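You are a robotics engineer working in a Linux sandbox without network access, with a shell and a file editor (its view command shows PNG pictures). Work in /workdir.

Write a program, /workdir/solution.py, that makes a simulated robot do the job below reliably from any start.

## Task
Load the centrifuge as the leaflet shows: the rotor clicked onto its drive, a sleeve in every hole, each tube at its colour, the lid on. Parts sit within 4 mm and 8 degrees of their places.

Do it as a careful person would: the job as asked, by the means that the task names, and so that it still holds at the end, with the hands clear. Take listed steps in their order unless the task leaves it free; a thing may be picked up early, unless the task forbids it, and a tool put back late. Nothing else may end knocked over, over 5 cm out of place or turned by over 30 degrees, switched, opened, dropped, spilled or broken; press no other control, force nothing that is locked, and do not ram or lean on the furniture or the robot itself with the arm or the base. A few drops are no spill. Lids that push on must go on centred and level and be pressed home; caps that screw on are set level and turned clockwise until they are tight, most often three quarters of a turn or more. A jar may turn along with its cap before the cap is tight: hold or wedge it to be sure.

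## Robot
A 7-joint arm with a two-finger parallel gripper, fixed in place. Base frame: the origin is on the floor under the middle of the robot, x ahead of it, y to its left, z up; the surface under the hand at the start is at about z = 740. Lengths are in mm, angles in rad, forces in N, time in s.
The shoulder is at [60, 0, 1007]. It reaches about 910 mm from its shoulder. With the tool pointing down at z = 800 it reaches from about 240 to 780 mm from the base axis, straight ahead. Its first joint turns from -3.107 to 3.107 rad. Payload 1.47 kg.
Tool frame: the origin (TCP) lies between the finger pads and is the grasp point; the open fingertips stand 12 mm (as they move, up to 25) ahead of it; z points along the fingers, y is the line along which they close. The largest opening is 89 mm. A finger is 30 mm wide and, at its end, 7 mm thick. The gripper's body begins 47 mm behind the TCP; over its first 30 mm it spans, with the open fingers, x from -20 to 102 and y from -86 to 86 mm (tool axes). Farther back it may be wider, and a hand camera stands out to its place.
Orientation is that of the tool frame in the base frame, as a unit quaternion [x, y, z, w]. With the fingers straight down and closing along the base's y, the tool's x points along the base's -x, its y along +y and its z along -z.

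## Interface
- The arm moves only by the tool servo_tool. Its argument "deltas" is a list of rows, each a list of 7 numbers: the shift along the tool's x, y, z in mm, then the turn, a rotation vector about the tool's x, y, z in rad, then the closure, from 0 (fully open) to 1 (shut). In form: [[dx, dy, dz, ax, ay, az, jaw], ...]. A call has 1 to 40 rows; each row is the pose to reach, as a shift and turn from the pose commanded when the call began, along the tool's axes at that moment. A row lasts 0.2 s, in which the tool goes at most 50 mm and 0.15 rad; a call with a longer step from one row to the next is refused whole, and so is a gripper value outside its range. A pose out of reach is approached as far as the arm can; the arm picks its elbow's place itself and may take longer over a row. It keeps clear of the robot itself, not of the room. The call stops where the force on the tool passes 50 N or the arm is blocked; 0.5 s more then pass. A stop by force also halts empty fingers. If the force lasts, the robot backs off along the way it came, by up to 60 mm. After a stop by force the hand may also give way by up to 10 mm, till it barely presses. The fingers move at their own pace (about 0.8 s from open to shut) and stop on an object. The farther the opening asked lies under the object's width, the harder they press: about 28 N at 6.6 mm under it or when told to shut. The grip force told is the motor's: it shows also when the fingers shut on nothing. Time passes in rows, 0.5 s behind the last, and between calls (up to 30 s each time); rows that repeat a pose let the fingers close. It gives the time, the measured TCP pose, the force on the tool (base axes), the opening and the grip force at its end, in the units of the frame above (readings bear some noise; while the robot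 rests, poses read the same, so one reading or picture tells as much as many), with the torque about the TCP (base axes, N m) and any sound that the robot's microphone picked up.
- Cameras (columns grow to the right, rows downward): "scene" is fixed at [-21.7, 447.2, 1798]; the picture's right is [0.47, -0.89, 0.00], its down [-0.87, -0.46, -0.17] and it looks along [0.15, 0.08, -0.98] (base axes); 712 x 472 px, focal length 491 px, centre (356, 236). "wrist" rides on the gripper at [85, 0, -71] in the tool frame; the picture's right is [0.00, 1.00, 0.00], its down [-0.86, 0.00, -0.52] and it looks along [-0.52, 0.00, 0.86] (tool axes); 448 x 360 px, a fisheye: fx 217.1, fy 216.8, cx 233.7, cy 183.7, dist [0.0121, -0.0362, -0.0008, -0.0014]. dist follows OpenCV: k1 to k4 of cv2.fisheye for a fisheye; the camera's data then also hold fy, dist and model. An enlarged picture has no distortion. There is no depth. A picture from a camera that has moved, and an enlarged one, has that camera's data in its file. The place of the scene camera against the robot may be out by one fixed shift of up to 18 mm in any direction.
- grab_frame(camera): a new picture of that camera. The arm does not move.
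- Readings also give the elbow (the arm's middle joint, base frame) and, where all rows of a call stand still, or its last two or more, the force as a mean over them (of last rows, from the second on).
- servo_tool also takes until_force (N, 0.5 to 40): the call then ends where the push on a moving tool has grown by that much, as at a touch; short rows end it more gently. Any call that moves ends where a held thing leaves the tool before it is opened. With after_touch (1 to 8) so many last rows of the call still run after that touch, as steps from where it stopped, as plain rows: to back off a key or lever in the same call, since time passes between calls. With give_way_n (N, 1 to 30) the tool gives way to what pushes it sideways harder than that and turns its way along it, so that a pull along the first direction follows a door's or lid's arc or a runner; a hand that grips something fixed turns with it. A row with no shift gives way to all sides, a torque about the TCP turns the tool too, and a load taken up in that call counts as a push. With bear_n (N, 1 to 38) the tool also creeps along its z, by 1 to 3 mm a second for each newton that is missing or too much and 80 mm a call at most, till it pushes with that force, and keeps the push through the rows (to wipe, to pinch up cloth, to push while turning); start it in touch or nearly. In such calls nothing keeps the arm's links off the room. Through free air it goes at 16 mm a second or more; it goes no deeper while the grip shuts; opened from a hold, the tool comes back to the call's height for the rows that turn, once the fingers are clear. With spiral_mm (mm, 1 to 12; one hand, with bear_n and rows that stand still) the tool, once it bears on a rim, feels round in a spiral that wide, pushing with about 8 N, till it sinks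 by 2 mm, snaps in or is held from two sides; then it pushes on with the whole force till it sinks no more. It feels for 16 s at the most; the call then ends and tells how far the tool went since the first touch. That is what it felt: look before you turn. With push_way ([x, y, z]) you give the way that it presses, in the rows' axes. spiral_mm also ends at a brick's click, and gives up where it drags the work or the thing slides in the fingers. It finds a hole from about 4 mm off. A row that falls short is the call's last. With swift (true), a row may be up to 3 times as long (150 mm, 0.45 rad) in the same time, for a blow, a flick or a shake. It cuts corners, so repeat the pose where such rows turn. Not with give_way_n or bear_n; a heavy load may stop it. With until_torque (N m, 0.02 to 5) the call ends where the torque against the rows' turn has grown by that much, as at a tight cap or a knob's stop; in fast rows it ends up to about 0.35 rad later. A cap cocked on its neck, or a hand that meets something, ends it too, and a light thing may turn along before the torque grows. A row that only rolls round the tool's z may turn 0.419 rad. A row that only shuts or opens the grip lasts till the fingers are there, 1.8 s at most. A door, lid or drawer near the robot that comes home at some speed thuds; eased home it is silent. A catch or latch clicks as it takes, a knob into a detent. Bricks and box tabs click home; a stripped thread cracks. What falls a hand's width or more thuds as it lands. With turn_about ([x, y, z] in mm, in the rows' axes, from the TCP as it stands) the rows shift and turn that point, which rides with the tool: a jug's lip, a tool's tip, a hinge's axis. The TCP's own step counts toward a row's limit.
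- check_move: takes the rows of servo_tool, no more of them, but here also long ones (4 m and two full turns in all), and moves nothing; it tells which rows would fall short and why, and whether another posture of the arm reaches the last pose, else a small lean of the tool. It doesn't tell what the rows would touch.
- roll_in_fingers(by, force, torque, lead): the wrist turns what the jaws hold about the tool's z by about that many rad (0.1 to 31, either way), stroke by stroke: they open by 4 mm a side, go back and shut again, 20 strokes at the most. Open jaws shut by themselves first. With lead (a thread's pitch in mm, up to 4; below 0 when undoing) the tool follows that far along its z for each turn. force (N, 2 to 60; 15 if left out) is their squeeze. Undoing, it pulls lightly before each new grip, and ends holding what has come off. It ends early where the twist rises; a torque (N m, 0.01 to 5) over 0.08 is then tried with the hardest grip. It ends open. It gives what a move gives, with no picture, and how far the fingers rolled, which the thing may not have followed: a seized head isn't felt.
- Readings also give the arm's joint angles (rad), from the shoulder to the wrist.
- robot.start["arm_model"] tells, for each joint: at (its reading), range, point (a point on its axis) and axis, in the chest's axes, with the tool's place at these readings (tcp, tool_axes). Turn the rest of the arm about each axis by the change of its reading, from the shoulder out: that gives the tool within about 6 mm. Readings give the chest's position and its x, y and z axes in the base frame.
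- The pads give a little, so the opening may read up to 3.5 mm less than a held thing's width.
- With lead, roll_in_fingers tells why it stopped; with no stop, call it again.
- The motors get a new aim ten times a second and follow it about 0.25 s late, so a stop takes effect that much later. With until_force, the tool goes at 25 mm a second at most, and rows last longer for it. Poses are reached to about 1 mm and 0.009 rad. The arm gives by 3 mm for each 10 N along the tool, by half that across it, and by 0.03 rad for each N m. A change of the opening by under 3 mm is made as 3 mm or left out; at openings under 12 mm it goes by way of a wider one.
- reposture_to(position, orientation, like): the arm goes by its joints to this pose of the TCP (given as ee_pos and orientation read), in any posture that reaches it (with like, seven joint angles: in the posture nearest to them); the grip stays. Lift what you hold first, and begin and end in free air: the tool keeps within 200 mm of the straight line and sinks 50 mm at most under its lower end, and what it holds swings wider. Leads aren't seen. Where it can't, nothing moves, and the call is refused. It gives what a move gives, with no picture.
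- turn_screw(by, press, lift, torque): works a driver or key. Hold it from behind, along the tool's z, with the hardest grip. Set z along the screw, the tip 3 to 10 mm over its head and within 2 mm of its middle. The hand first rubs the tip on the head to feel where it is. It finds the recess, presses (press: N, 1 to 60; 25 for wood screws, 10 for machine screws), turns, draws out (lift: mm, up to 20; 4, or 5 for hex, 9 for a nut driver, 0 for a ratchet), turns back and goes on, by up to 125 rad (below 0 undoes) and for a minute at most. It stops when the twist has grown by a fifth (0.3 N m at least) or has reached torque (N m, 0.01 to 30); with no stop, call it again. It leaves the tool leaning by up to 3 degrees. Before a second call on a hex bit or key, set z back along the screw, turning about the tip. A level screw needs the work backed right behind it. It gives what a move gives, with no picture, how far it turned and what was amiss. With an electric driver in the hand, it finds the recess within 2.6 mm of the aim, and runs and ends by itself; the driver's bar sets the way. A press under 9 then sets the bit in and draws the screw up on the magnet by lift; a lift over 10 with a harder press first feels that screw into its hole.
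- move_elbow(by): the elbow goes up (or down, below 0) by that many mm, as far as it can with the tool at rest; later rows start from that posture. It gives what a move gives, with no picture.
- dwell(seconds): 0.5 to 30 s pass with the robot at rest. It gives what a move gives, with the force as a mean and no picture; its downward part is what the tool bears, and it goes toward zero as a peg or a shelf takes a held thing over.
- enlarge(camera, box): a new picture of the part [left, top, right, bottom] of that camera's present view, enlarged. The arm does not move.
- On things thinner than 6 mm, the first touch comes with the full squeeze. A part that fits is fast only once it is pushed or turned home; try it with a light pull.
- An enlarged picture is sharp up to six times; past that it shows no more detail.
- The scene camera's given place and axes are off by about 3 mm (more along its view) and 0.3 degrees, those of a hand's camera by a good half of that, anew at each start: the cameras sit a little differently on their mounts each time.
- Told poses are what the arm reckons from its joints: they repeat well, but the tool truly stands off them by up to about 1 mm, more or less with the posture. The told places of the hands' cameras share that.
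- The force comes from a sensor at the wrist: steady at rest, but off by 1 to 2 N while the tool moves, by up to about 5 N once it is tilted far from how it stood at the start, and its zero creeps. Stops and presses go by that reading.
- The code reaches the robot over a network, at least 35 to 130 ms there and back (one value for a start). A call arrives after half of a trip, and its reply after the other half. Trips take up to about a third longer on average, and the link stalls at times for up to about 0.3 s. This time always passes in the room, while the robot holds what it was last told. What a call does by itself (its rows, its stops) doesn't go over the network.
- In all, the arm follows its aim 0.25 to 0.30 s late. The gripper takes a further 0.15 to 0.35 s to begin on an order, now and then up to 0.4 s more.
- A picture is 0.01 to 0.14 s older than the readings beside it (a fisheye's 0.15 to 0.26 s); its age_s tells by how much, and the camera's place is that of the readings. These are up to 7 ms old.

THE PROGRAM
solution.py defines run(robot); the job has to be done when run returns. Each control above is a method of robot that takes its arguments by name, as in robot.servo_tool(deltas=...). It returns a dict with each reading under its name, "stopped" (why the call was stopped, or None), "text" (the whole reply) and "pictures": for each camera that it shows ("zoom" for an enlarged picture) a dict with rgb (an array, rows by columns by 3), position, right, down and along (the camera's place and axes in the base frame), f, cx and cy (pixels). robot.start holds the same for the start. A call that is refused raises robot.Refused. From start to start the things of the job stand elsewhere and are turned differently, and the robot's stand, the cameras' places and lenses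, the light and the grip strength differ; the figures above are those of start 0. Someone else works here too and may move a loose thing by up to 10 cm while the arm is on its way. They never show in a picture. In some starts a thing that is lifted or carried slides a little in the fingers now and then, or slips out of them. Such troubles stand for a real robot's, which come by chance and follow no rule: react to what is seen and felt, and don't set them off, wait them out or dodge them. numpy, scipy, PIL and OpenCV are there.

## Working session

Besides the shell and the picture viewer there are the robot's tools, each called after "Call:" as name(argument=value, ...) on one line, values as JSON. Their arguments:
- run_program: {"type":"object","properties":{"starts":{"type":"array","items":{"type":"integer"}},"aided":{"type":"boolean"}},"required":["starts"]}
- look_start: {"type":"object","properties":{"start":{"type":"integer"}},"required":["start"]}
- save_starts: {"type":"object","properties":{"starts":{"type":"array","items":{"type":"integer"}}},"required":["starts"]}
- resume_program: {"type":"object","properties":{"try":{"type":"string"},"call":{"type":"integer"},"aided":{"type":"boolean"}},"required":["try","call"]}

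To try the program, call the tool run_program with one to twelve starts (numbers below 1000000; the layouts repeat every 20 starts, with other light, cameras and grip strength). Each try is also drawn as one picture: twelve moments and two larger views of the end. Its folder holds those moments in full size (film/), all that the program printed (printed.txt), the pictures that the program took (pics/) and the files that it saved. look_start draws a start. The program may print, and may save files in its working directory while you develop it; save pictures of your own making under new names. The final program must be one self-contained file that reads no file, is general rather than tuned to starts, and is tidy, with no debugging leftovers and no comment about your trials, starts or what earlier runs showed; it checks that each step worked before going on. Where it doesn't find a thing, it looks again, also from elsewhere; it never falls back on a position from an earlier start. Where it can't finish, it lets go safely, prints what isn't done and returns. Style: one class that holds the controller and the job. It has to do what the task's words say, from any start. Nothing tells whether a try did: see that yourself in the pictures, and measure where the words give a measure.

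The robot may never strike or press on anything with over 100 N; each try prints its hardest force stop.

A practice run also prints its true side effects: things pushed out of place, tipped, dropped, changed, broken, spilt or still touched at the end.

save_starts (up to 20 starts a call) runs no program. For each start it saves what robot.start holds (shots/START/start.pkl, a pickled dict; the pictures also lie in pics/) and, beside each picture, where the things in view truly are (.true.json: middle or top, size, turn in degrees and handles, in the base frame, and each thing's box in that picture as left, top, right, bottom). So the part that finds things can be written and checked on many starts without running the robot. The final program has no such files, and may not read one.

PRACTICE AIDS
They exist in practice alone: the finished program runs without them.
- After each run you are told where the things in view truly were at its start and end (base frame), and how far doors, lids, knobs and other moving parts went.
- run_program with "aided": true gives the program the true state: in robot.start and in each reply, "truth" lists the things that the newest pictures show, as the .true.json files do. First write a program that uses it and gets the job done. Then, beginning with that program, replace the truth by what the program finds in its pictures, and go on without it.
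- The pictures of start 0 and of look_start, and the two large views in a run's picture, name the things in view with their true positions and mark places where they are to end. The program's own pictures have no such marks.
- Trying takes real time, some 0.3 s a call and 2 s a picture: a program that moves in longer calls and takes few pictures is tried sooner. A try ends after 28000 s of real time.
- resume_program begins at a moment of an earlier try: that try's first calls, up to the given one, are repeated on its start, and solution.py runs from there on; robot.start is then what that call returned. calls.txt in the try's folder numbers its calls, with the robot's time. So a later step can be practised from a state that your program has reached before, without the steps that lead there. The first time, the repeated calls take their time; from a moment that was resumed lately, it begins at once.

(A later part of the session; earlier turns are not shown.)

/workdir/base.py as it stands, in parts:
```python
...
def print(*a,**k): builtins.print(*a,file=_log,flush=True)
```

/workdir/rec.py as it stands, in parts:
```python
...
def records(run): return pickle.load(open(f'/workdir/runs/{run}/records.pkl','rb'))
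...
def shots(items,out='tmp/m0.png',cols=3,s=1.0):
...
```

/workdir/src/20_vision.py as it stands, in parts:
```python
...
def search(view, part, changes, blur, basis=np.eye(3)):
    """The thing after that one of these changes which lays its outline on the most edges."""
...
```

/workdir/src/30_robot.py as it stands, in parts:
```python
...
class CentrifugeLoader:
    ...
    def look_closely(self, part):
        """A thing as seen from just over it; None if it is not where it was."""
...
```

```bash
cd /workdir && sed -n 330,700p src/30_robot.py; cat src/dev_wrap.py
```

```text
    def put_back(self):
        """Stand the held thing where it was taken from."""
        _, position, axes = self.best_pose(self.held, self.origin, SPINS, -HOVER * UP, self.width + 7.0)
        self.travel(position + 45.0 * UP, axes)
        self.move(position - 3.0 * UP, step=5.0, until_force=4.0)
        self.let_go(-UP)
        self.look_over(self.origin["top"])

    # ------------------------------------------------------------ putting things in

    def line_up(self, goal_of, half_width):
        """Bring the held thing in line with its goal, just short of entering, by sight.

        goal_of(view) gives the goal, from a new picture where there is one. Returns the tool's pose at the goal.
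        """
        goal = goal_of(None)
        merit, _, axes = self.plan_placing(self.held, goal)
        if merit < 0:
            raise RuntimeError("the hand has no room to put it in")
        for look in range(4):
            spin = np.arctan2(*(goal["axes"].T @ axes @ self.held["axes"])[1::-1, 0])
            if self.held["kind"] == "rotor":
                spin = np.pi * round(spin / np.pi)
            (position,), (axes,) = tool_poses(self.held, goal, [spin])
            short = position - (goal["sunk"] + LEAD_IN) * goal["axes"][:, 2]
            if look == 0:
                self.travel(short, axes)
            else:
                held = self.in_base(self.held)
                foot = sunk_by(held, SHAPES[held["kind"]]["length"])["top"]
                off = max(np.linalg.norm(across(end - goal["top"], goal["axes"][:, 2])) for end in (held["top"], foot))
                self.glide(short, axes)
                if off < 3.0:
                    break
            view = self.look(middle_of(self.in_base(self.held)), half_width)
            self.measure_held(view)
            goal = goal_of(view)
        return position, goal["axes"][:, 2]

    def put_in_rod(self, index):
        kind = self.held["kind"]
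        depth = seat_in(self.rotor, kind, index)["sunk"]

        def seat(view):
            return seat_in(self.rotor if view is None else self.rotor_in(view, self.in_base(self.held)), kind, index)

        for _ in range(3):
            position, way = self.line_up(seat, 85.0)
            self.move(position - self.free_fall(self.held) * way, step=5.0, until_force=6.0)
            if (position - self.position) @ way < depth - 20.0:
                break
            self.glide(position - (depth + LEAD_IN) * way)
        else:
            raise RuntimeError("it would not go into its hole")
        self.let_go(way)
        for spin in (None, 0.0, 2.0, -2.0):
            if spin is not None and not self.go_over(self.rotor["top"], 100.0, [spin]):
                continue
            proud = self.measure_seat(kind, index)
            if proud is not None and proud < 3.5:
                self.loaded.append(seat_in(self.rotor, kind, index))
                return
        raise RuntimeError("it is not seen in its hole")

    def measure_seat(self, kind, index):
        """How far a sleeve or tube stands out of its seat; None if it is not there."""
        seat = seat_in(self.rotor, kind, index)
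        view = self.look(seat["top"], 80.0)
        seat = seat_in(self.rotor_in(view, seat), kind, index)
        seen = search(view, seat, lattice(span(1, 1), span(1, 1), np.arange(-30, 4), [0], [0], [0]), 2.0, seat["axes"])
        seen = fit(view, seat, [0.5, 0.5, 20, 0.01, 0.01, 0], 5.0, seat["axes"], seen)
        if seen["support"] < 0.45 or not has_its_top(view, seen):
            return None
        return (seat["top"] - seen["top"]) @ seat["axes"][:, 2]

    def bowl_goal(self, kind, view=None):
        """Where the rotor or the lid sits; by the rim in a picture, if one is given."""
        top = at_height(self.bowl["top"], SHAPES[kind]["seat"])
        if view is not None:
            hidden = [hull_of(cylinder, 3.0) for cylinder in cylinders(self.in_base(self.held))]
            rim = fit(masked(view, hidden), self.bowl, [1.0, 1.0, 0.3, 0, 0, 0], 4.0)
            top = at_height(rim["top"], top[2]) if rim["support"] > 0.6 else top
        return thing(kind, top, self.key["axes"], SHAPES[kind]["entry"])

    def put_in_rotor(self):
        for _ in range(3):
            position, way = self.line_up(lambda view: self.bowl_goal("rotor", view), 125.0)
            self.move(position + 6.0 * way, step=4.0, until_force=5.0)
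            if self.position[2] < position[2] + 4.0:
                break
            self.glide(position - 42.0 * way)
        else:
            raise RuntimeError("it would not go onto the drive")
        for force in (30.0, 37.0):
            if "snap" in self.move(self.aim[0] + 18.0 * way, step=2.0, until_force=force)["text"]:
                break
        self.move(self.aim[0] - 8.0 * way, step=2.0, until_force=6.0)
        if self.position[2] > position[2] + 4.0:
            raise RuntimeError("it came off the drive again")
        self.let_go(way)
        self.measure_rotor()

    def measure_rotor(self):
        rotor = self.bowl_goal("rotor")
        for spin in (0.0, 1.2, -1.2):
            if self.go_over(rotor["top"], 110.0, [spin], 30.0):
                view = self.look(rotor["top"], 90.0)
                seen = search(view, rotor, lattice(span(2, 2), span(2, 2), [0], [0], [0], span(0.52, 0.03)), 1.5)
                seen = fit(view, seen, [2, 2, 3, 0, 0, 0.05])
                if seen["support"] > 0.6 and abs(seen["top"][2] - rotor["top"][2]) < 4.0:
                    self.rotor = dict(rotor, axes=seen["axes"], colours=ring_colours(view, seen))
                    return
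        raise RuntimeError("it is not seen on its drive")

    def put_on_lid(self):
        for _ in range(3):
            position, way = self.line_up(lambda view: self.bowl_goal("lid"), 125.0)
            self.move(position + 10.0 * way, step=3.0, until_force=18.0)
            if self.position[2] < position[2] + 2.5:
                break
            self.glide(position - 30.0 * way)
        else:
            raise RuntimeError("it would not go onto the bowl")
        self.let_go(way)

    # ------------------------------------------------------------ the job

    def load(self, kind, index=None):
        """One step of the leaflet, tried until it has worked."""
        for _ in range(8):
            try:
                if self.held is None:
                    self.pick_up(kind, seat_in(self.rotor, kind, index) if kind in RODS else self.bowl_goal(kind))
                if kind in RODS:
                    return self.put_in_rod(index)
                return self.put_in_rotor() if kind == "rotor" else self.put_on_lid()
            except RuntimeError as trouble:
                last = trouble
                self.trouble(trouble)
        raise RuntimeError(f"the {NAMES[kind]}: {last}")

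    def trouble(self, trouble):
        pass

    def do_job(self):
        steps = ["the rotor", "the sleeves"] + [f"the {colour} tubes" for colour in COLOURS] + ["the lid"]
        try:
            self.find_bowl()
            self.measure_bowl()
            self.measure_key()
            self.survey()
            self.load("rotor")
            steps.pop(0)
            for kind in RODS:
                for index, colour in enumerate(self.rotor["colours"]):
                    if kind in ("sleeve", colour):
                        self.load(kind, index)
                steps.pop(0)
            self.load("lid")
        except (RuntimeError, LookupError, self.robot.Refused) as trouble:
            print(f"Not done: {', '.join(steps)}; {trouble}.")
        finally:
            self.stand_clear()

    def stand_clear(self):
        if self.held is not None:
            self.put_back()
        self.move(at_height(self.aim[0], max(self.position[2], SHAPES["lid"]["seat"] + 80.0)))


def run(robot):
    CentrifugeLoader(robot).do_job()


# ================================================================ development only
import pickle as _pickle, time as _time, traceback as _tb, inspect as _inspect
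np.set_printoptions(suppress=True, precision=1, linewidth=220)
_log = open("log.txt", "w")
_records = []
_state = dict(depth=0, call=0, truth=[], t=0.0)
def log(*a): print("  " * _state["depth"], *a, file=_log, flush=True)
def _fmt(v):
    if isinstance(v, dict) and "kind" in v:
        a = v["axes"]
        s = f"<{v['kind']} {v['top']} ax{np.round(a[:,2]*100).astype(int)}"
        if v["kind"] in ("rotor", "key"): s += f" yaw{np.degrees(bearing(a[:,0])):.1f}"
        if "support" in v: s += f" s={v['support']:.2f}"
        return s + ">"
    if isinstance(v, dict) and "rgb" in v: return f"pic{v.get('no')}"
    if isinstance(v, dict) and "text" in v: return "reply"
    if isinstance(v, (tuple, list)): return "(" + ", ".join(_fmt(x) for x in v) + ")"
    if isinstance(v, np.ndarray): return f"z{np.round(v[:,2]*100).astype(int)}x{np.degrees(bearing(v[:,0])):.0f}" if v.shape == (3, 3) else (str(v) if v.size < 8 else f"arr{v.shape}")
    if isinstance(v, (float, np.floating)): return f"{v:.2f}"
    if callable(v): return "fn"
    return str(v)
class _Proxy:
    def __init__(s, robot): s._r = robot; s.start = robot.start; s.Refused = robot.Refused
    def __getattr__(s, name):
        def call(**kw):
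            _state["call"] += 1
            try: rep = getattr(s._r, name)(**kw)
            except s._r.Refused as e:
                _state["call"] -= 1; log(f"{name} REFUSED {e}", {k: np.round(np.array(v) * (1 if k == "position" else 100)) for k, v in kw.items() if k != "deltas"}); raise
            if "truth" in rep: _state["truth"] = rep["truth"]
            _state["t"] = rep.get("t", 0)
            for p in rep.get("pictures", {}).values(): p["no"] = _state["call"]
            heard = [l for l in rep["text"].split("\n") if "heard" in l]
            if name not in ("dwell", "enlarge", "check_move", "grab_frame") or heard or rep.get("stopped"):
                extra = ""
                if name == "reposture_to": extra = f" q{np.round(np.array(rep['joint angles'])*100).astype(int)} dq{np.abs(np.array(rep['joint angles'])-kw['like']).max():.2f}"
                log(f"#{_state['call']} {name[:5]} t={rep['t']} p={rep['ee_pos']} F={rep['ft_force']} w={rep['grip_width']}", {k: v for k, v in kw.items() if k in ("until_force", "bear_n")} or "", (rep["stopped"] or "")[:70], *heard, extra)
            return rep
        return call
def _slim(v):
    if isinstance(v, dict) and "rgb" in v:
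        d = {k: v[k] for k in ("position", "right", "down", "along", "f", "cx", "cy", "no") if k in v}
        d["freebits"] = np.packbits(v["free"] > 0.5); d["shape"] = v["free"].shape
        return d
    return v if not callable(v) else None
def _trace(owner, name, record=False):
    fn = owner[name] if isinstance(owner, dict) else getattr(owner, name)
    skip = 0 if isinstance(owner, dict) else 1
    def wrapped(*a, **k):
        quiet = _state.get("quiet")
        if quiet: return fn(*a, **k)
        if record: _state["quiet"] = True
        else: log(f"{name}({', '.join(_fmt(x) for x in a[skip:])})")
        _state["depth"] += 1; t0 = _time.process_time()
        try: out = fn(*a, **k)
        finally: _state["depth"] -= 1; _state["quiet"] = False
        if record:
            log(f"{name}({', '.join(_fmt(x) for x in a[skip:skip+2])}) -> {_fmt(out)} [{_time.process_time()-t0:.1f}s]")
            if not skip: _records.append((name, [_slim(x) for x in a], k, out, _state["truth"]))
        elif out is not None: log(f" -> {_fmt(out)}")
        return out
    if isinstance(owner, dict): owner[name] = wrapped
    else: setattr(owner, name, wrapped)
for _n in ("fit", "find_round", "find_standing", "find_lying", "has_its_top"):
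    if _n in globals(): _trace(globals(), _n, True)
for _n in ("plan_grasp", "plan_placing"): _trace(CentrifugeLoader, _n, True)
for _n in ("load", "pick_up", "put_back", "put_in_rod", "put_in_rotor", "put_on_lid", "survey", "look_over", "measure_bowl", "measure_key", "measure_rotor", "find_bowl", "look_closely", "measure_held", "measure_seat", "press_home", "recover", "set_down"):
    if hasattr(CentrifugeLoader, _n): _trace(CentrifugeLoader, _n)
_init = RuntimeError
class RuntimeError(_init):
    def __init__(s, *a):
        log("!!!!!! TROUBLE", *a); super().__init__(*a)
_survey = CentrifugeLoader.survey
def _survey2(self, *a, **k):
    out = _survey(self, *a, **k)
    log("LOOSE", len(self.loose), "camera_error", self.camera_error, "bowl", _fmt(self.bowl))
    for p in self.loose: log("   ", _fmt(p))
    return out
CentrifugeLoader.survey = _survey2
def run(robot):
    if "wrist" not in robot.start["pictures"]: robot.start["pictures"]["wrist"] = robot.grab_frame(camera="wrist")["pictures"]["wrist"]
    job = CentrifugeLoader(_Proxy(robot))
    try: DEV_MAIN(job) if "DEV_MAIN" in globals() else job.do_job()
    except Exception:
        log(_tb.format_exc()); print(_tb.format_exc()[-600:])
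    finally:
        log("END t", _state["t"], "calls", _state["call"])
        _pickle.dump(_records, open("records.pkl", "wb"))
```

```bash
cd /workdir; cat rec.py; cat ed.py; cat sumlog.sh; cat vdev.py | head -60; ls runs | tail -30; nproc
```

```text
exec(open('/workdir/vdev.py').read())
import os
def records(run): return pickle.load(open(f'/workdir/runs/{run}/records.pkl','rb'))
_c={}
def picfile(run,no):
    if run not in _c:
        calls=[l.split() for l in open(f'/workdir/runs/{run}/calls.txt') if l[0].isdigit()]
        nos=[int(c[0].rstrip(':')) for c in calls if 'enlarge' in c]
        files=sorted(glob.glob(f'/workdir/runs/{run}/pics/*_zoom.png'),key=lambda f:int(os.path.basename(f).split('_')[0]))
        _c[run]=dict(zip(nos[-len(files):],files))
    return _c[run][no]
def view_of(run,slim):
    p=load(picfile(run,slim['no'])); p.update({k:slim[k] for k in ('position','right','down','along','f','cx','cy','no')})
    v=develop(p); v['free']=np.unpackbits(slim['freebits'])[:np.prod(slim['shape'])].reshape(slim['shape']).astype(np.float32)
    return v
def drawn(view,parts,s=1.5,mask=True):
    im=cv2.resize(view['rgb'],None,fx=s,fy=s,interpolation=cv2.INTER_CUBIC)
    if mask:
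        cs,_=cv2.findContours(cv2.resize(view['free'],None,fx=s,fy=s).astype(np.uint8),cv2.RETR_LIST,cv2.CHAIN_APPROX_SIMPLE); cv2.drawContours(im,cs,-1,(0,200,255),1)
    for p in parts:
        if p is not None: show(view,outline_of(p,view['position'],np.zeros((1,6)),np.eye(3)),s,im=im)
    return im
def shots(items,out='tmp/m0.png',cols=3,s=1.0):
    ims=[];lab=[]
    for run,no in items:
        rs=[r for r in records(run) if r[1][0].get('no')==no]
        v=view_of(run,rs[0][1][0]); parts=[]
        for r in rs:
            if isinstance(r[3],dict): parts.append(r[3])
            elif isinstance(r[3],list): parts+=r[3]
        ims.append(drawn(v,parts,s)); lab.append(f'{run} {no}')
    mont(ims,out,cols,1.0,lab)
if __name__=='__main__' and len(sys.argv)>1:
    it=[]
    for a in sys.argv[1:]:
        if 'start' in a: run=a
        else: it.append((run,int(a)))
    shots(it,cols=3 if len(it)>4 else 2,s=1.0 if len(it)>4 else 1.4)
class F:
    def __init__(s,p): s.p='/workdir/'+p; s.s=open(s.p).read()
    def sub(s,a,b):
        assert s.s.count(a)==1,(s.s.count(a),a); s.s=s.s.replace(a,b); s.save(); return s
    def cut(s,a,b,new):
        i=s.s.index(a); j=s.s.index(b,i) if b else len(s.s); s.s=s.s[:i]+new+s.s[j:]; s.save(); return s
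    def save(s): open(s.p,'w').write(s.s)
H,V,R,D=F('src/10_head.py'),F('src/20_vision.py'),F('src/30_robot.py'),F('src/dev_wrap.py')
#!/bin/bash
# sumlog.sh NNN : troubles of a run
cd /workdir; for d in runs/$1_*; do echo "== $d $(grep -m1 LOOSE $d/log.txt | cut -c1-60) $(grep END $d/log.txt)"; grep -nE "TROUBLE|REFUSED|Error|thud" $d/log.txt | sed 's/  */ /g' | cut -c1-170 | head -${2:-12}; done
import sys; sys.path.insert(0,'/workdir')
from dev import load,mont
import glob,pickle,json
exec(open('/workdir/src/10_head.py').read()+open('/workdir/src/20_vision.py').read())
np.set_printoptions(suppress=True,precision=2,linewidth=200)
def show(view,outline,s=2,ok=None,im=None):
    if im is None: im=cv2.resize(view['rgb'],None,fx=s,fy=s,interpolation=cv2.INTER_CUBIC)
    px,n,seen=flatten(view,outline)
    for i,(u,k) in enumerate(zip(px[0],seen[0])):
        if k: cv2.circle(im,(int(u[0]*s),int(u[1]*s)),1,(0,255,0) if ok is None or ok[i] else (255,0,255),-1)
    return im
002_start17
003_start13
004_start13
005_start13
006_start13
007_start13
008_start13
009_start13
010_start13
011_start0
011_start13
011_start14
011_start17
012_start0
013_start0
014_start0
014_start1
014_start12
014_start2
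014_start3
014_start7
2
```

View /workdir/start0/pics/000_scene.png

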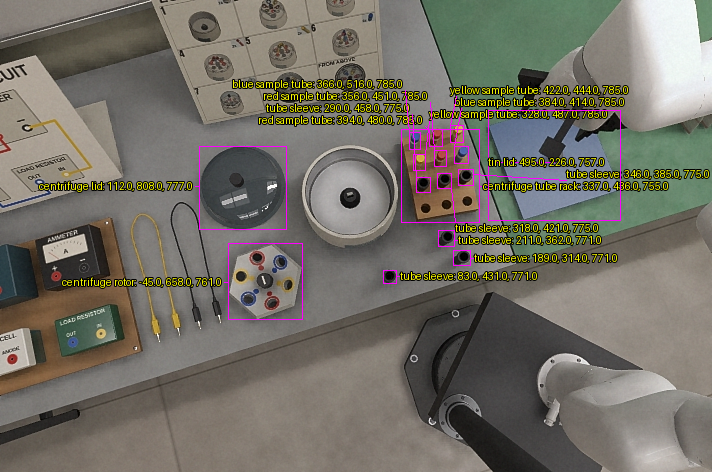

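```bash
cd /workdir && grep -n "" runs/014_start3/log.txt | sed -n 215,330p | sed 's/  */ /g' | cut -c1-190
```

```text
215: #130 servo t=195.0 p=[290.2, 551.6, 937.8] F=[0.1, -0.3, -0.4] w=25.5 
216: #131 servo t=197.3 p=[281.4, 559.6, 910.6] F=[0.3, -0.2, -0.5] w=25.5 {'until_force': 6.0} stopped in row 9: the force on the tool changed by as much as was aske 
217: #132 servo t=198.2 p=[288.8, 551.6, 937.0] F=[0.7, 0.0, 0.1] w=25.5 
218: plan_placing(<sleeve [ 0.9 0.6 13.6] ax[19 -1 98]>, <sleeve [265.5 576.3 858.9] ax[-30 30 -91]>) -> (4.71, [269.6 570.6 877. ], z[-14 22 -97]x151) [0.0s]
219: #133 servo t=199.1 p=[289.7, 551.8, 970.1] F=[0.5, -0.4, -0.6] w=25.5 
220: #134 repos t=200.0 p=[289.7, 551.6, 971.2] F=[0.1, -0.1, -0.3] w=25.5 q[ 104 32 7 166 24 103 -162] dq0.07
221: #135 servo t=200.9 p=[290.1, 551.4, 938.9] F=[0.3, 0.2, 0.5] w=25.5 
222: measure_held(pic137)
223: fit(pic137, <sleeve [286.9 554.3 923.8] ax[-29 31 -91]>) -> <sleeve [287.1 554.9 924. ] ax[-27 29 -92] s=0.78> [0.0s]
224: fit(pic137, <sleeve [286.9 554.3 923.8] ax[-29 31 -91]>) -> <sleeve [287.1 554.9 924. ] ax[-27 29 -92] s=0.78> [0.0s]
225: -> True
226: fit(pic137, <rotor [297.5 544.7 857. ] ax[ 0 0 -100] yaw-44.7>) -> <rotor [297.8 544.9 857. ] ax[ 0 0 -100] yaw-44.7 s=0.99> [0.0s]
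227: #138 servo t=203.2 p=[290.5, 551.4, 937.0] F=[0.4, -0.3, -0.2] w=25.5 
228: #139 servo t=206.6 p=[270.9, 570.7, 874.0] F=[3.3, -2.1, -0.6] w=25.5 {'until_force': 6.0} 
229: #140 servo t=208.3 p=[269.9, 571.1, 874.9] F=[0.3, -0.5, -0.3] w=32.3 
230: #141 servo t=209.8 p=[283.5, 558.3, 915.7] F=[0.5, -0.3, -0.2] w=32.3 
231: measure_seat(sleeve, 3)
232: fit(pic143, <rotor [297.5 544.7 857. ] ax[ 0 0 -100] yaw-44.7>) -> <rotor [297.5 545. 857. ] ax[ 0 0 -100] yaw-44.7 s=0.97> [0.0s]
233: fit(pic143, <sleeve [265.6 576.6 858.8] ax[-30 30 -91]>) -> <sleeve [265.3 576.9 858.2] ax[-30 30 -91] s=0.65> [0.0s]
234: has_its_top(pic143, <sleeve [265.3 576.9 858.2] ax[-30 30 -91] s=0.65>) -> True [0.0s]
235: -> -0.74
236: load(sleeve, 4)
237: pick_up(sleeve, <sleeve [308.9 588.2 858.9] ax[ 11 41 -91]>)
238: plan_grasp(<sleeve [384.7 205.4 804.1] ax[ 0 0 -100] s=0.78>, <sleeve [308.9 588.2 858.9] ax[ 11 41 -91]>) -> (4.94, <sleeve [ 2.8 0. 11.6] ax[20 0 98]>, [385.1 205.2 816. ], z[ 17 -10 
239: #144 servo t=212.6 p=[283.5, 558.3, 915.7] F=[0.4, -0.3, -0.2] w=39.4 
240: #145 repos t=214.5 p=[385.7, 204.6, 919.2] F=[-0.6, 0.3, 0.3] w=39.4 q[ 66 -28 -1 250 -25 86 -181] dq0.01
241: #146 servo t=215.6 p=[385.5, 205.8, 857.0] F=[-0.5, 0.3, -0.1] w=39.4 
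242: look_closely(<sleeve [384.7 205.4 804.1] ax[ 0 0 -100] s=0.78>)
243: fit(pic148, <sleeve [382.7 205.4 804.1] ax[ 0 0 -100] s=0.78>) -> <sleeve [384.6 203.9 800.5] ax[ 0 0 -100] s=0.70> [0.0s]
244: has_its_top(pic148, <sleeve [384.6 203.9 800.5] ax[ 0 0 -100] s=0.70>) -> True [0.0s]
245: -> <sleeve [384.6 203.9 800.5] ax[ 0 0 -100] s=0.70>
246: #149 servo t=217.7 p=[385.0, 203.7, 840.6] F=[-0.7, -0.2, 0.0] w=39.4 
247: #150 servo t=219.5 p=[384.7, 204.4, 812.6] F=[-0.7, -0.1, 0.3] w=39.4 {'until_force': 5.0} 
248: #151 servo t=221.4 p=[384.7, 204.4, 812.8] F=[-0.6, -0.1, 0.5] w=25.8 
249: #152 servo t=222.7 p=[384.1, 204.1, 847.9] F=[-0.7, 0.1, -0.2] w=25.8 
250: #153 servo t=224.2 p=[384.1, 203.5, 971.2] F=[-0.9, 0.2, 0.1] w=25.8 
251: put_in_rod(4)
252: plan_placing(<sleeve [ 2.3 -0. 12.1] ax[20 0 98]>, <sleeve [308.9 588.2 858.9] ax[ 11 41 -91]>) -> (4.94, [306.8 580.4 876.6], z[ 11 22 -97]x90) [0.0s]
253: #154 repos t=227.6 p=[300.1, 553.9, 971.1] F=[-0.5, 0.1, 0.1] w=25.8 q[109 27 8 176 -5 86 -37] dq0.08
254: #155 servo t=229.3 p=[299.9, 554.4, 935.9] F=[-0.2, -0.2, -0.1] w=25.8 
255: measure_held(pic157)
256: fit(pic157, <sleeve [301.3 559.2 924.7] ax[ 11 41 -91]>) -> <sleeve [302. 558.3 922.7] ax[ 11 40 -91] s=0.83> [0.0s]
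257: fit(pic157, <sleeve [301.3 559.2 924.7] ax[ 11 41 -91]>) -> <sleeve [302. 558.3 922.6] ax[ 11 40 -91] s=0.82> [0.0s]
258: -> True
259: fit(pic157, <rotor [297.5 544.7 857. ] ax[ 0 0 -100] yaw-44.7>) -> <rotor [297.4 544.5 857. ] ax[ 0 0 -100] yaw-44.7 s=0.96> [0.0s]
260: #158 servo t=231.6 p=[298.9, 554.6, 938.1] F=[-0.1, -0.2, 0.0] w=25.8 
261: #159 servo t=233.7 p=[302.4, 565.8, 915.4] F=[-0.3, -0.7, 0.3] w=25.8 {'until_force': 6.0} stopped in row 7: the force on the tool changed by as much as was aske 
262: #160 servo t=234.6 p=[297.9, 552.7, 935.7] F=[-0.4, -0.5, 0.2] w=25.8 
263: plan_placing(<sleeve [ 1. 0.6 13.9] ax[19 0 98]>, <sleeve [308.9 588.2 858.9] ax[ 11 41 -91]>) -> (4.86, [306.1 581.7 877.1], z[ 11 23 -97]x90) [0.0s]
264: #161 servo t=235.5 p=[298.2, 553.4, 968.6] F=[-0.7, 0.2, -0.6] w=25.8 
265: #162 repos t=236.5 p=[299.1, 555.5, 971.9] F=[-0.4, -0.3, -0.2] w=25.8 q[113 27 4 177 -4 85 -37] dq0.04
266: #163 servo t=237.6 p=[298.8, 554.8, 937.7] F=[-0.3, 0.0, -0.1] w=25.8 
267: measure_held(pic165)
268: fit(pic165, <sleeve [300.4 558.9 924.8] ax[ 11 41 -91]>) -> <sleeve [300.9 558.7 924.4] ax[ 11 41 -91] s=0.82> [0.0s]
269: fit(pic165, <sleeve [300.4 558.9 924.8] ax[ 11 41 -91]>) -> <sleeve [300.9 558.7 924.3] ax[ 11 41 -91] s=0.83> [0.0s]
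270: -> True
271: fit(pic165, <rotor [297.5 544.7 857. ] ax[ 0 0 -100] yaw-44.7>) -> <rotor [297.5 544.6 857.1] ax[ 0 0 -100] yaw-44.7 s=0.93> [0.0s]
272: #166 servo t=239.7 p=[298.8, 554.8, 937.9] F=[-0.4, -0.2, -0.1] w=25.8 
273: #167 servo t=241.8 p=[302.3, 566.2, 915.2] F=[-0.5, -0.5, 0.4] w=25.8 {'until_force': 6.0} stopped in row 7: the force on the tool changed by as much as was aske 
274: #168 servo t=242.7 p=[298.9, 553.6, 936.6] F=[0.1, -0.7, 0.0] w=25.8 
275: plan_placing(<sleeve [ 0.7 0.5 14.3] ax[19 0 98]>, <sleeve [308.9 588.2 858.9] ax[ 11 41 -91]>) -> (4.85, [306.2 582.1 877.3], z[ 11 23 -97]x90) [0.0s]
276: #169 servo t=243.6 p=[298.7, 553.3, 969.2] F=[-0.4, -0.3, -0.2] w=25.8 
277: #170 repos t=244.5 p=[299.2, 554.6, 971.6] F=[-0.3, -0.4, -0.3] w=25.8 q[112 27 6 177 -4 85 -37] dq0.06
278: #171 servo t=245.6 p=[299.4, 555.1, 938.4] F=[-0.1, -0.2, -0.2] w=25.8 
279: measure_held(pic173)
280: fit(pic173, <sleeve [301.1 559.1 925. ] ax[ 11 41 -91]>) -> <sleeve [301.6 559.1 924.9] ax[ 11 40 -91] s=0.80> [0.0s]
281: fit(pic173, <sleeve [301.1 559.1 925. ] ax[ 11 41 -91]>) -> <sleeve [301.6 559.2 924.9] ax[ 11 40 -91] s=0.80> [0.0s]
282: -> True
283: fit(pic173, <rotor [297.5 544.7 857. ] ax[ 0 0 -100] yaw-44.7>) -> <rotor [297.6 544.6 856.7] ax[ 0 0 -100] yaw-44.7 s=0.99> [0.0s]
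284: #174 servo t=247.7 p=[298.8, 554.4, 938.1] F=[-0.3, -0.1, -0.2] w=25.8 
285: #175 servo t=249.8 p=[301.8, 565.3, 913.9] F=[-0.3, -0.1, -0.3] w=25.8 {'until_force': 6.0} stopped in row 7: the force on the tool changed by as much as was aske 
286: #176 servo t=250.7 p=[299.1, 554.3, 936.6] F=[-0.7, 0.0, -0.3] w=25.8 
287: !!!!!! TROUBLE it would not go into its hole
288: put_in_rod(4)
289: plan_placing(<sleeve [ 0.7 0.5 14.4] ax[18 0 98]>, <sleeve [308.9 588.2 858.9] ax[ 11 41 -91]>) -> (4.84, [306.2 582. 877.1], z[ 11 24 -96]x91) [0.0s]
290: #177 servo t=251.6 p=[299.4, 554.6, 969.8] F=[-0.3, 0.2, -0.5] w=25.8 
291: #178 repos t=252.5 p=[299.3, 554.7, 971.0] F=[-0.2, 0.0, -0.2] w=25.8 q[110 26 8 179 -5 83 -37] dq0.08
292: #179 servo t=253.5 p=[299.2, 554.5, 937.5] F=[-0.1, 0.0, -0.5] w=25.8 
293: measure_held(pic181)
294: fit(pic181, <sleeve [301.1 558.9 924.4] ax[ 11 41 -91]>) -> <sleeve [301.6 559.2 924.8] ax[ 11 40 -91] s=0.80> [0.0s]
295: fit(pic181, <sleeve [301.1 558.9 924.4] ax[ 11 41 -91]>) -> <sleeve [301.6 559.2 924.7] ax[ 11 40 -91] s=0.83> [0.0s]
296: -> True
297: fit(pic181, <rotor [297.5 544.7 857. ] ax[ 0 0 -100] yaw-44.7>) -> <rotor [297.6 544.7 856.9] ax[ 0 0 -100] yaw-44.7 s=0.99> [0.0s]
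298: #182 servo t=255.7 p=[299.3, 554.5, 937.5] F=[0.0, 0.1, -0.1] w=25.8 
299: #183 servo t=257.8 p=[302.0, 565.3, 914.8] F=[-0.2, -0.3, 0.0] w=25.8 {'until_force': 6.0} stopped in row 7: the force on the tool changed by as much as was aske 
300: #184 servo t=258.6 p=[299.1, 553.5, 935.8] F=[-0.4, -0.1, -0.8] w=25.8 
301: plan_placing(<sleeve [ 1.1 0.5 14.1] ax[17 0 99]>, <sleeve [308.9 588.2 858.9] ax[ 11 41 -91]>) -> (4.87, [306.2 581.5 876.7], z[ 11 25 -96]x91) [0.0s]
302: #185 servo t=259.5 p=[299.5, 553.7, 969.9] F=[-0.5, -0.3, -0.2] w=25.8 
303: #186 repos t=260.4 p=[299.4, 553.9, 971.7] F=[-0.3, -0.1, -0.3] w=25.8 q[113 25 4 180 -2 81 -39] dq0.04
304: #187 servo t=261.4 p=[299.7, 554.4, 937.7] F=[0.0, -0.1, -0.1] w=25.8 
305: measure_held(pic189)
306: fit(pic189, <sleeve [301.3 559. 924.6] ax[ 11 41 -91]>) -> <sleeve [301.8 559. 924.9] ax[ 11 41 -91] s=0.79> [0.0s]
307: fit(pic189, <sleeve [301.3 559. 924.6] ax[ 11 41 -91]>) -> <sleeve [301.8 559. 924.7] ax[ 11 41 -91] s=0.78> [0.0s]
308: -> True
309: fit(pic189, <rotor [297.5 544.7 857. ] ax[ 0 0 -100] yaw-44.7>) -> <rotor [297.5 544.6 856.9] ax[ 0 0 -100] yaw-44.7 s=0.93> [0.0s]
310: #190 servo t=263.6 p=[299.6, 554.4, 937.9] F=[-0.2, -0.2, -0.3] w=25.8 
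311: #191 servo t=265.7 p=[301.4, 564.5, 913.3] F=[-0.2, 0.2, -0.8] w=25.8 {'until_force': 6.0} stopped in row 7: the force on the tool changed by as much as was aske 
312: #192 servo t=266.6 p=[298.9, 554.1, 936.7] F=[-0.1, 0.2, -0.2] w=25.8 
313: plan_placing(<sleeve [ 1.2 0.5 13.9] ax[16 0 99]>, <sleeve [308.9 588.2 858.9] ax[ 11 41 -91]>) -> (4.87, [306.2 581.4 876.6], z[ 11 25 -96]x91) [0.0s]
314: #193 servo t=267.5 p=[299.4, 554.1, 970.8] F=[-0.6, -0.5, -0.2] w=25.8 
315: #194 repos t=268.4 p=[299.4, 554.4, 971.5] F=[-0.1, -0.2, -0.4] w=25.8 q[111 25 6 181 -2 80 -39] dq0.06
316: #195 servo t=269.4 p=[299.3, 554.0, 937.2] F=[-0.3, -0.2, -0.2] w=25.8 
317: measure_held(pic197)
318: fit(pic197, <sleeve [300.8 558.8 924.3] ax[ 11 41 -90]>) -> <sleeve [301.5 559.5 925.2] ax[ 11 38 -92] s=0.78> [0.0s]
319: fit(pic197, <sleeve [300.8 558.8 924.3] ax[ 11 41 -90]>) -> <sleeve [301.5 559.4 925.1] ax[ 11 38 -92] s=0.78> [0.0s]
320: -> True
321: fit(pic197, <rotor [297.5 544.7 857. ] ax[ 0 0 -100] yaw-44.7>) -> <rotor [297.8 544.9 856.8] ax[ 0 0 -100] yaw-44.8 s=0.91> [0.0s]
322: #198 servo t=271.6 p=[299.5, 552.6, 936.5] F=[-0.2, -0.1, -0.4] w=25.8 
323: #199 servo t=273.8 p=[302.8, 564.3, 910.5] F=[-0.6, -0.3, -0.2] w=25.8 {'until_force': 6.0} stopped in row 8: the force on the tool changed by as much as was aske 
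324: #200 servo t=274.7 p=[298.4, 553.1, 935.6] F=[-0.3, 0.0, -0.5] w=25.8 
325: !!!!!! TROUBLE it would not go into its hole
326: put_in_rod(4)
327: plan_placing(<sleeve [ 2.1 0.7 13.4] ax[13 0 99]>, <sleeve [308.9 588.2 858.9] ax[ 11 41 -91]>) -> (4.93, [306.2 580.2 875.6], z[ 11 29 -95]x91) [0.0s]
328: #201 servo t=275.6 p=[298.6, 552.9, 970.6] F=[-0.1, 0.0, -0.6] w=25.8 
329: #202 repos t=276.5 p=[298.9, 553.2, 971.2] F=[-0.1, -0.1, -0.5] w=25.8 q[108 23 9 185 -1 75 -40] dq0.09
330: #203 servo t=277.5 p=[298.9, 553.4, 936.2] F=[-0.2, 0.0, -0.4] w=25.8 
```

```bash
cd /workdir && cat > tmp/a1.py <<'EOF'
exec(open('/workdir/rec.py').read().split("if __name__")[0])
import re
items=[]
for run in ['014_start3','014_start0','014_start1','014_start2','014_start7','014_start12']:
    L=open(f'runs/{run}/log.txt').read().split('\n')
    nos=[int(re.search(r'pic(\d+)',L[i+1]).group(1)) for i,l in enumerate(L) if 'look_closely(<sleeve' in l]
    R_=records(run)
    for no in nos:
        r=[r for r in R_ if r[0]=='fit' and r[1][0].get('no')==no][0]
        tr=[t for t in r[4] if 'sleeve' in t['name']]
        if no==nos[0] and run=='014_start3': print(tr[0])
        p=r[3]
        t=min(tr,key=lambda t:np.linalg.norm(np.array(t.get('middle',t.get('top')))[:2]-p['top'][:2]))
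        m=np.array(t.get('middle'))+[0,0,31]
        print(run,no,m,p['top']-m,round(p['support'],2))
        items.append((run,no))
pickle.dump(items,open('tmp/hov.pkl','wb'))
shots(items[0:6]+items[6:36:5],cols=4,s=0.9)
EOF
python3 tmp/a1.py
```

```text
{'name': 'tube sleeve', 'centre': [273.0, 309.0, 771.0], 'size': [26.0, 26.0, 62.0], 'yaw': -135.0, 'tilt': 0, 'foot_top_z': [740.0, 802.0]}Traceback (most recent call last):
  File "/workdir/tmp/a1.py", line 13, in <module>
    t=min(tr,key=lambda t:np.linalg.norm(np.array(t.get('middle',t.get('top')))[:2]-p['top'][:2]))
  File "/workdir/tmp/a1.py", line 13, in <lambda>
    t=min(tr,key=lambda t:np.linalg.norm(np.array(t.get('middle',t.get('top')))[:2]-p['top'][:2]))
                                         ~~~~~~~~~~~~~~~~~~~~~~~~~~~~~~~~~~~~~~^^^^
IndexError: too many indices for array: array is 0-dimensional, but 1 were indexed
```

View /workdir/tmp/m0.png

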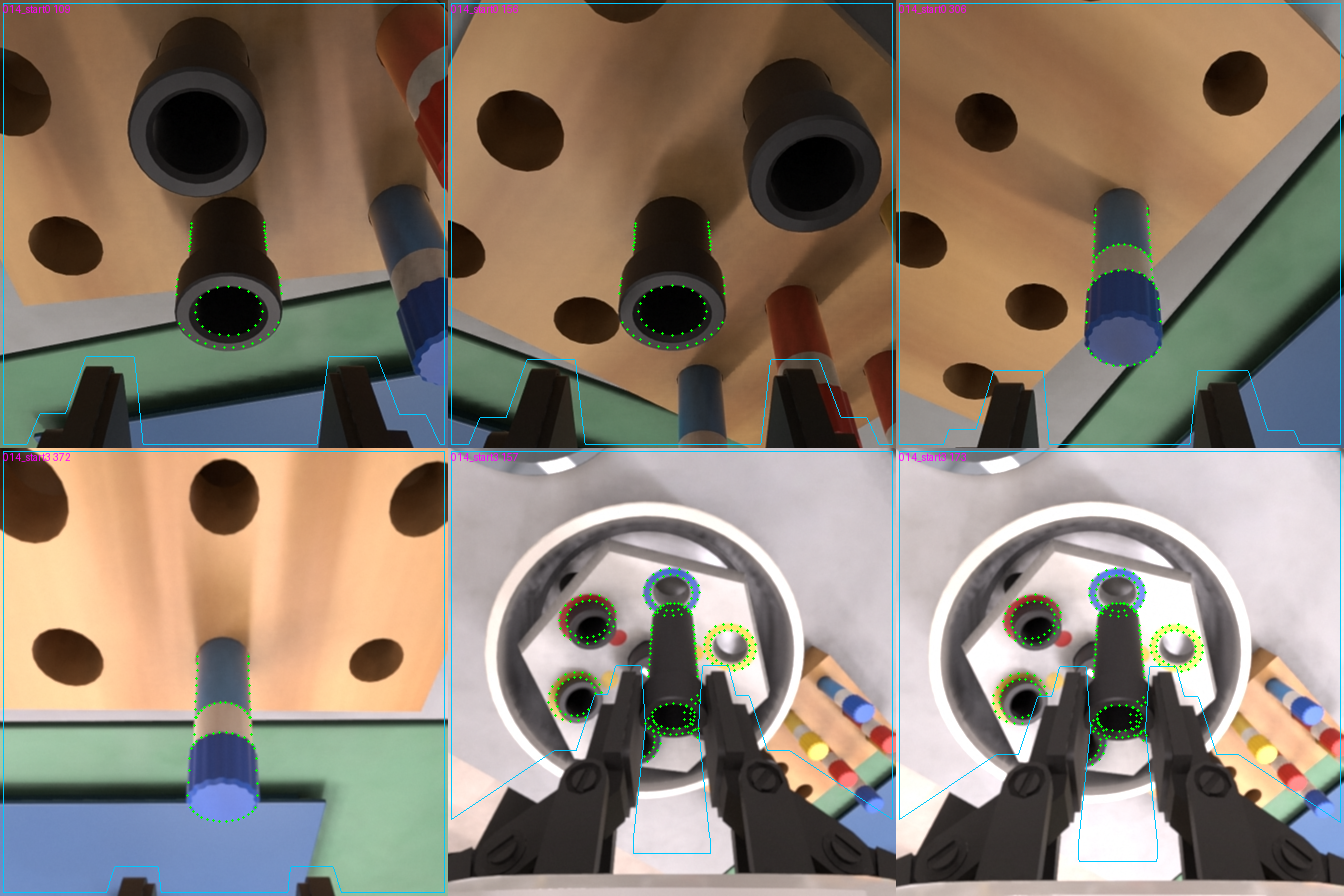

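```bash
cd /workdir && sed -i "s/t.get('middle',t.get('top'))/t['centre']/; s/t.get('middle')/t['centre']/" tmp/a1.py && python3 tmp/a1.py
```

```text
{'name': 'tube sleeve', 'centre': [273.0, 309.0, 771.0], 'size': [26.0, 26.0, 62.0], 'yaw': -135.0, 'tilt': 0, 'foot_top_z': [740.0, 802.0]}
014_start3 62 [273. 309. 802.] [ 0.31  0.34 -1.62] 0.75
014_start3 81 [460. 354. 806.] [ 0.09  0.95 -1.77] 0.68
014_start3 101 [428. 387. 806.] [ 0.3   1.13 -1.67] 0.73
014_start3 121 [364. 280. 802.] [ 1.42  0.99 -1.25] 0.8
014_start3 148 [383. 204. 802.] [ 1.59 -0.13 -1.51] 0.7
014_start3 240 [397. 420. 806.] [ 0.53  1.1  -1.73] 0.71
014_start0 62 [189. 314. 802.] [-1.4   0.43 -1.  ] 0.71
014_start0 81 [211. 362. 802.] [ 0.21 -0.89  2.29] 0.9
014_start0 109 [346. 385. 806.] [-1.15  0.21 -1.25] 0.75
014_start0 118 [346. 385. 806.] [-0.91  0.66 -1.31] 0.7
014_start0 137 [ 83. 431. 802.] [-1.57  0.49 -0.65] 0.75
014_start0 156 [318. 421. 806.] [-1.33  0.61 -1.05] 0.73
014_start0 165 [290. 457. 806.] [-1.41  1.09 -1.23] 0.71
014_start0 184 [318. 421. 806.] [-1.8  -0.13 -0.59] 0.75
014_start1 62 [179. 389. 802.] [ 0.2   1.37 -0.66] 0.79
014_start1 82 [406. 415. 806.] [-0.18  0.62 -1.27] 0.75
014_start1 101 [388. 255. 802.] [ 0.37  0.04 -0.87] 0.75
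014_start1 121 [259. 351. 802.] [ 0.27  0.54 -0.26] 0.75
014_start1 141 [439. 382. 806.] [-0.96  0.89 -0.84] 0.77
014_start1 179 [471. 350. 806.] [-0.56  0.66 -0.78] 0.75
014_start2 62 [486. 456. 806.] [-0.08 -0.41 -0.74] 0.71
014_start2 82 [460. 328. 802.] [-1.85  1.37 -1.72] 0.72
014_start2 101 [404. 276. 802.] [-0.22  1.96 -1.  ] 0.75
014_start2 120 [454. 489. 806.] [-1.63  0.53 -1.93] 0.71
014_start2 139 [287. 402. 802.] [-0.38  0.48 -0.54] 0.75
014_start2 174 [399. 362. 802.] [-0.54  0.31 -0.7 ] 0.75
014_start7 62 [452. 423. 806.] [-0.98 -0.42 -1.01] 0.66
014_start7 71 [298. 297. 802.] [-0.86 -0.74 -0.42] 0.77
014_start7 91 [233. 378. 802.] [-1.02 -0.15 -0.9 ] 0.75
014_start7 111 [452. 423. 806.] [-0.61 -0.53 -0.4 ] 0.71
014_start7 131 [385. 317. 802.] [-0.75 -0.71 -0.41] 0.77
014_start7 150 [509. 351. 806.] [-0.93 -0.45 -0.89] 0.73
014_start7 169 [480. 387. 806.] [-0.96 -0.24 -1.13] 0.75
014_start12 91 [597.  34. 806.] [ 0.56 -0.97 -1.61] 0.7
014_start12 122 [453. 217. 802.] [ 1.39 -0.4  -0.57] 0.75
014_start12 145 [594.  80. 806.] [ 0.75 -1.01 -1.52] 0.73
014_start12 173 [437. 119. 802.] [ 0.01 -0.42 -0.51] 0.7
014_start12 192 [592. 126. 806.] [ 1.   -0.05 -1.51] 0.73
014_start12 211 [490.  57. 802.] [ 1.03 -0.22 -0.55] 0.75
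```

View /workdir/tmp/m0.png

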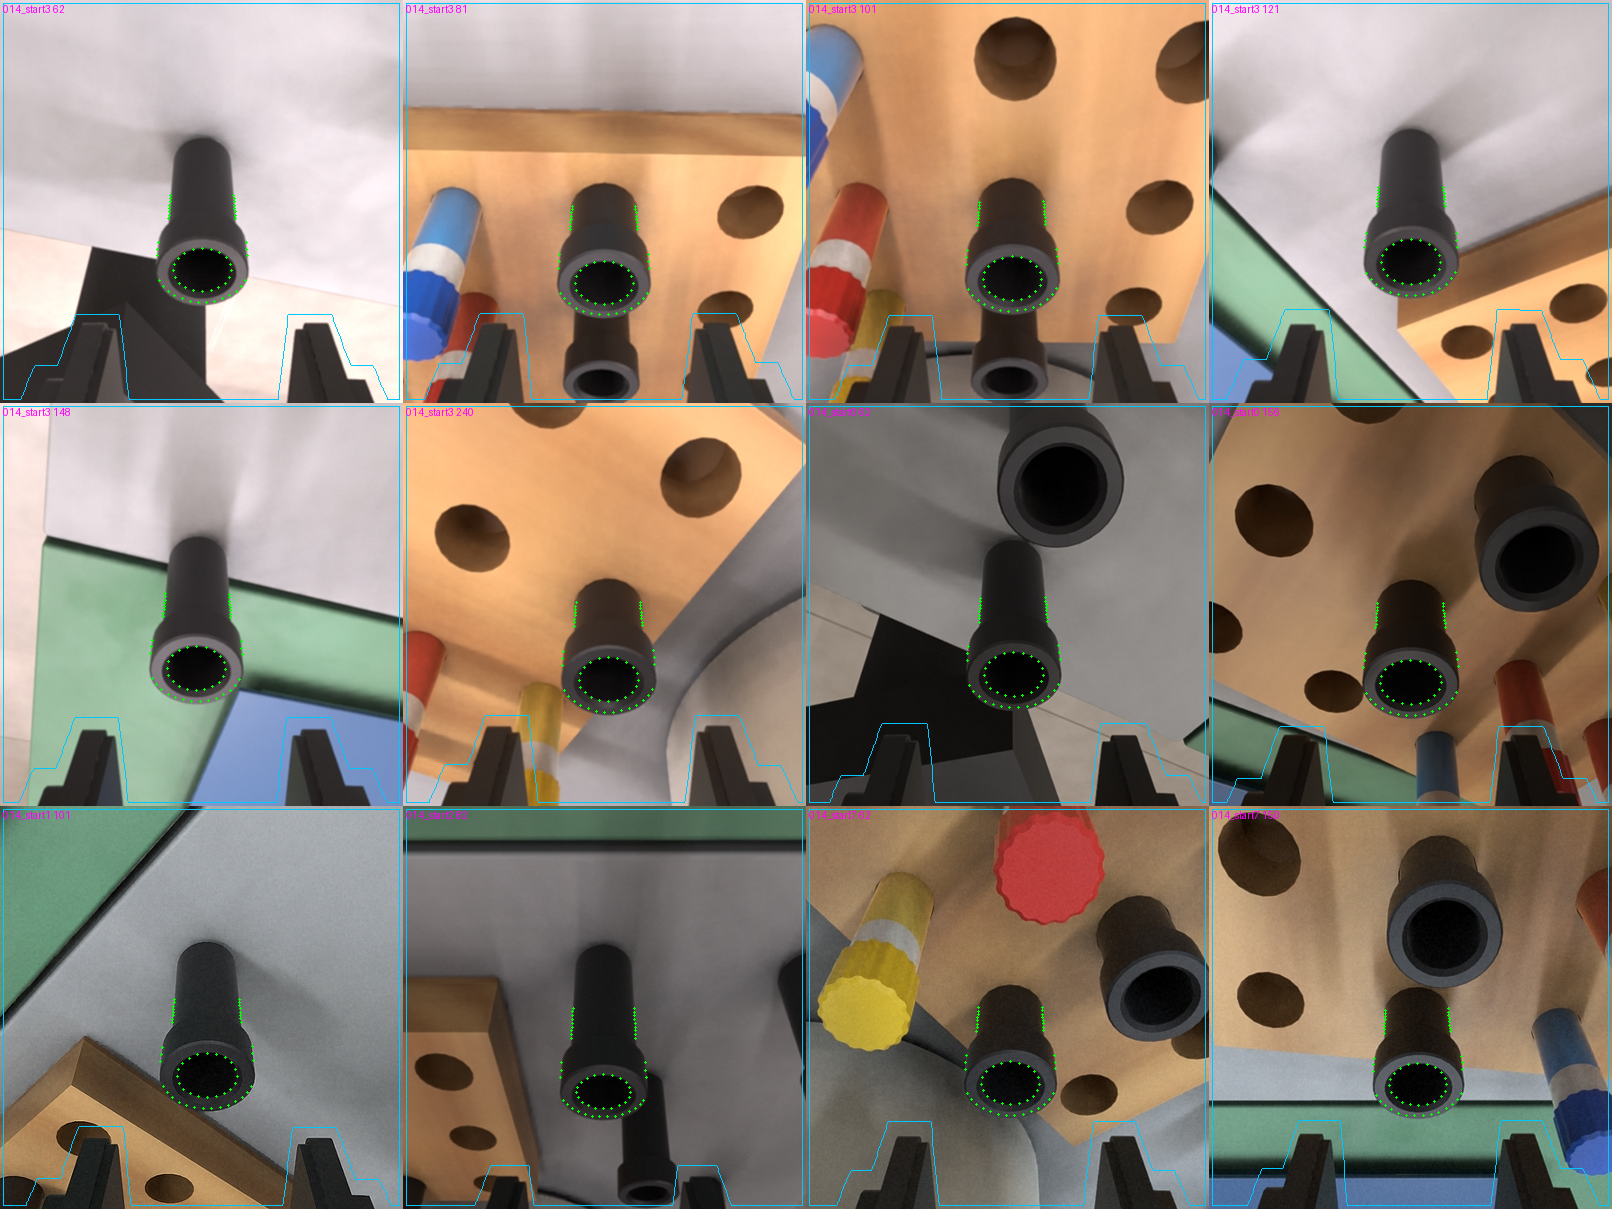

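```bash
cd /workdir && grep -B3 -A0 "REFUSED" runs/01[1-4]*/log.txt | sed 's/  */ /g' | grep -E "REFUSED|#" | cut -c1-420 | head -50
```

```text
runs/011_start0/log.txt- #101 servo t=147.7 p=[187.5, 314.6, 970.5] F=[-0.4, 0.3, -0.4] w=25.1 
runs/011_start0/log.txt: #102 reposture_to REFUSED it found no way there; nothing moved
runs/011_start0/log.txt: #103 reposture_to REFUSED it found no way there; nothing moved
runs/011_start0/log.txt: #104 reposture_to REFUSED it found no way there; nothing moved
runs/011_start0/log.txt: #105 reposture_to REFUSED it found no way there; nothing moved
runs/011_start0/log.txt: #106 reposture_to REFUSED it found no way there; nothing moved
runs/011_start0/log.txt: #107 reposture_to REFUSED it found no way there; nothing moved
runs/011_start0/log.txt: #108 reposture_to REFUSED it found no way there; nothing moved
runs/014_start1/log.txt- #243 servo t=353.1 p=[538.2, 417.8, 1011.3] F=[0.7, 0.1, 0.1] w=18.0 
runs/014_start1/log.txt: reposture_to REFUSED it found no way there; nothing moved {'position': array([ 300., 547., 1011.]), 'like': array([100., 56., 0., 118., 40., 156., 258.]), 'orientation': array([-68., 71., 18., -12.])}
runs/014_start2/log.txt- #218 servo t=324.3 p=[552.9, 522.4, 1011.2] F=[0.8, -0.7, 0.9] w=18.1 
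runs/014_start2/log.txt: reposture_to REFUSED it found no way there; nothing moved {'position': array([ 333., 579., 1011.]), 'like': array([ 113., 64., 0., 102., -0., 148., -122.]), 'orientation': array([38., 92., -0., 0.])}
runs/014_start2/log.txt: reposture_to REFUSED it found no way there; nothing moved {'position': array([ 333., 578., 1011.]), 'like': array([ 114., 40., 0., 146., -3., 107., -168.]), 'orientation': array([15., 98., 10., 4.])}
runs/014_start2/log.txt: reposture_to REFUSED it found no way there; nothing moved {'position': array([ 333., 578., 1011.]), 'like': array([ 111., 26., 0., 174., 9., 72., -226.]), 'orientation': array([-9., 97., 20., 8.])}
runs/014_start2/log.txt- #301 servo t=436.5 p=[519.9, 555.3, 1011.1] F=[0.6, -0.7, 0.8] w=17.8 
runs/014_start2/log.txt: reposture_to REFUSED it found no way there; nothing moved {'position': array([ 331., 578., 1011.]), 'like': array([113., 63., 0., 104., -0., 148., -18.]), 'orientation': array([79., 61., -0., 0.])}
runs/014_start7/log.txt- #235 servo t=339.9 p=[582.0, 409.3, 1010.0] F=[1.1, -0.5, -0.6] w=17.9 
runs/014_start7/log.txt: reposture_to REFUSED it found no way there; nothing moved {'position': array([ 334., 510., 1011.]), 'like': array([ 92., 51., 0., 124., 38., 158., 249.]), 'orientation': array([-68., 70., 18., -12.])}
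runs/014_start7/log.txt- #277 servo t=399.7 p=[524.6, 480.8, 1011.7] F=[0.5, -0.1, 0.4] w=17.9 
runs/014_start7/log.txt: reposture_to REFUSED it found no way there; nothing moved {'position': array([ 332., 512., 1011.]), 'like': array([ 127., 61., 0., 110., -44., 171., -197.]), 'orientation': array([ -5., 96., -20., 16.])}
runs/014_start7/log.txt: reposture_to REFUSED it found no way there; nothing moved {'position': array([ 332., 512., 1011.]), 'like': array([ 121., 42., 0., 138., -32., 143., -247.]), 'orientation': array([-29., 94., -13., 10.])}
```

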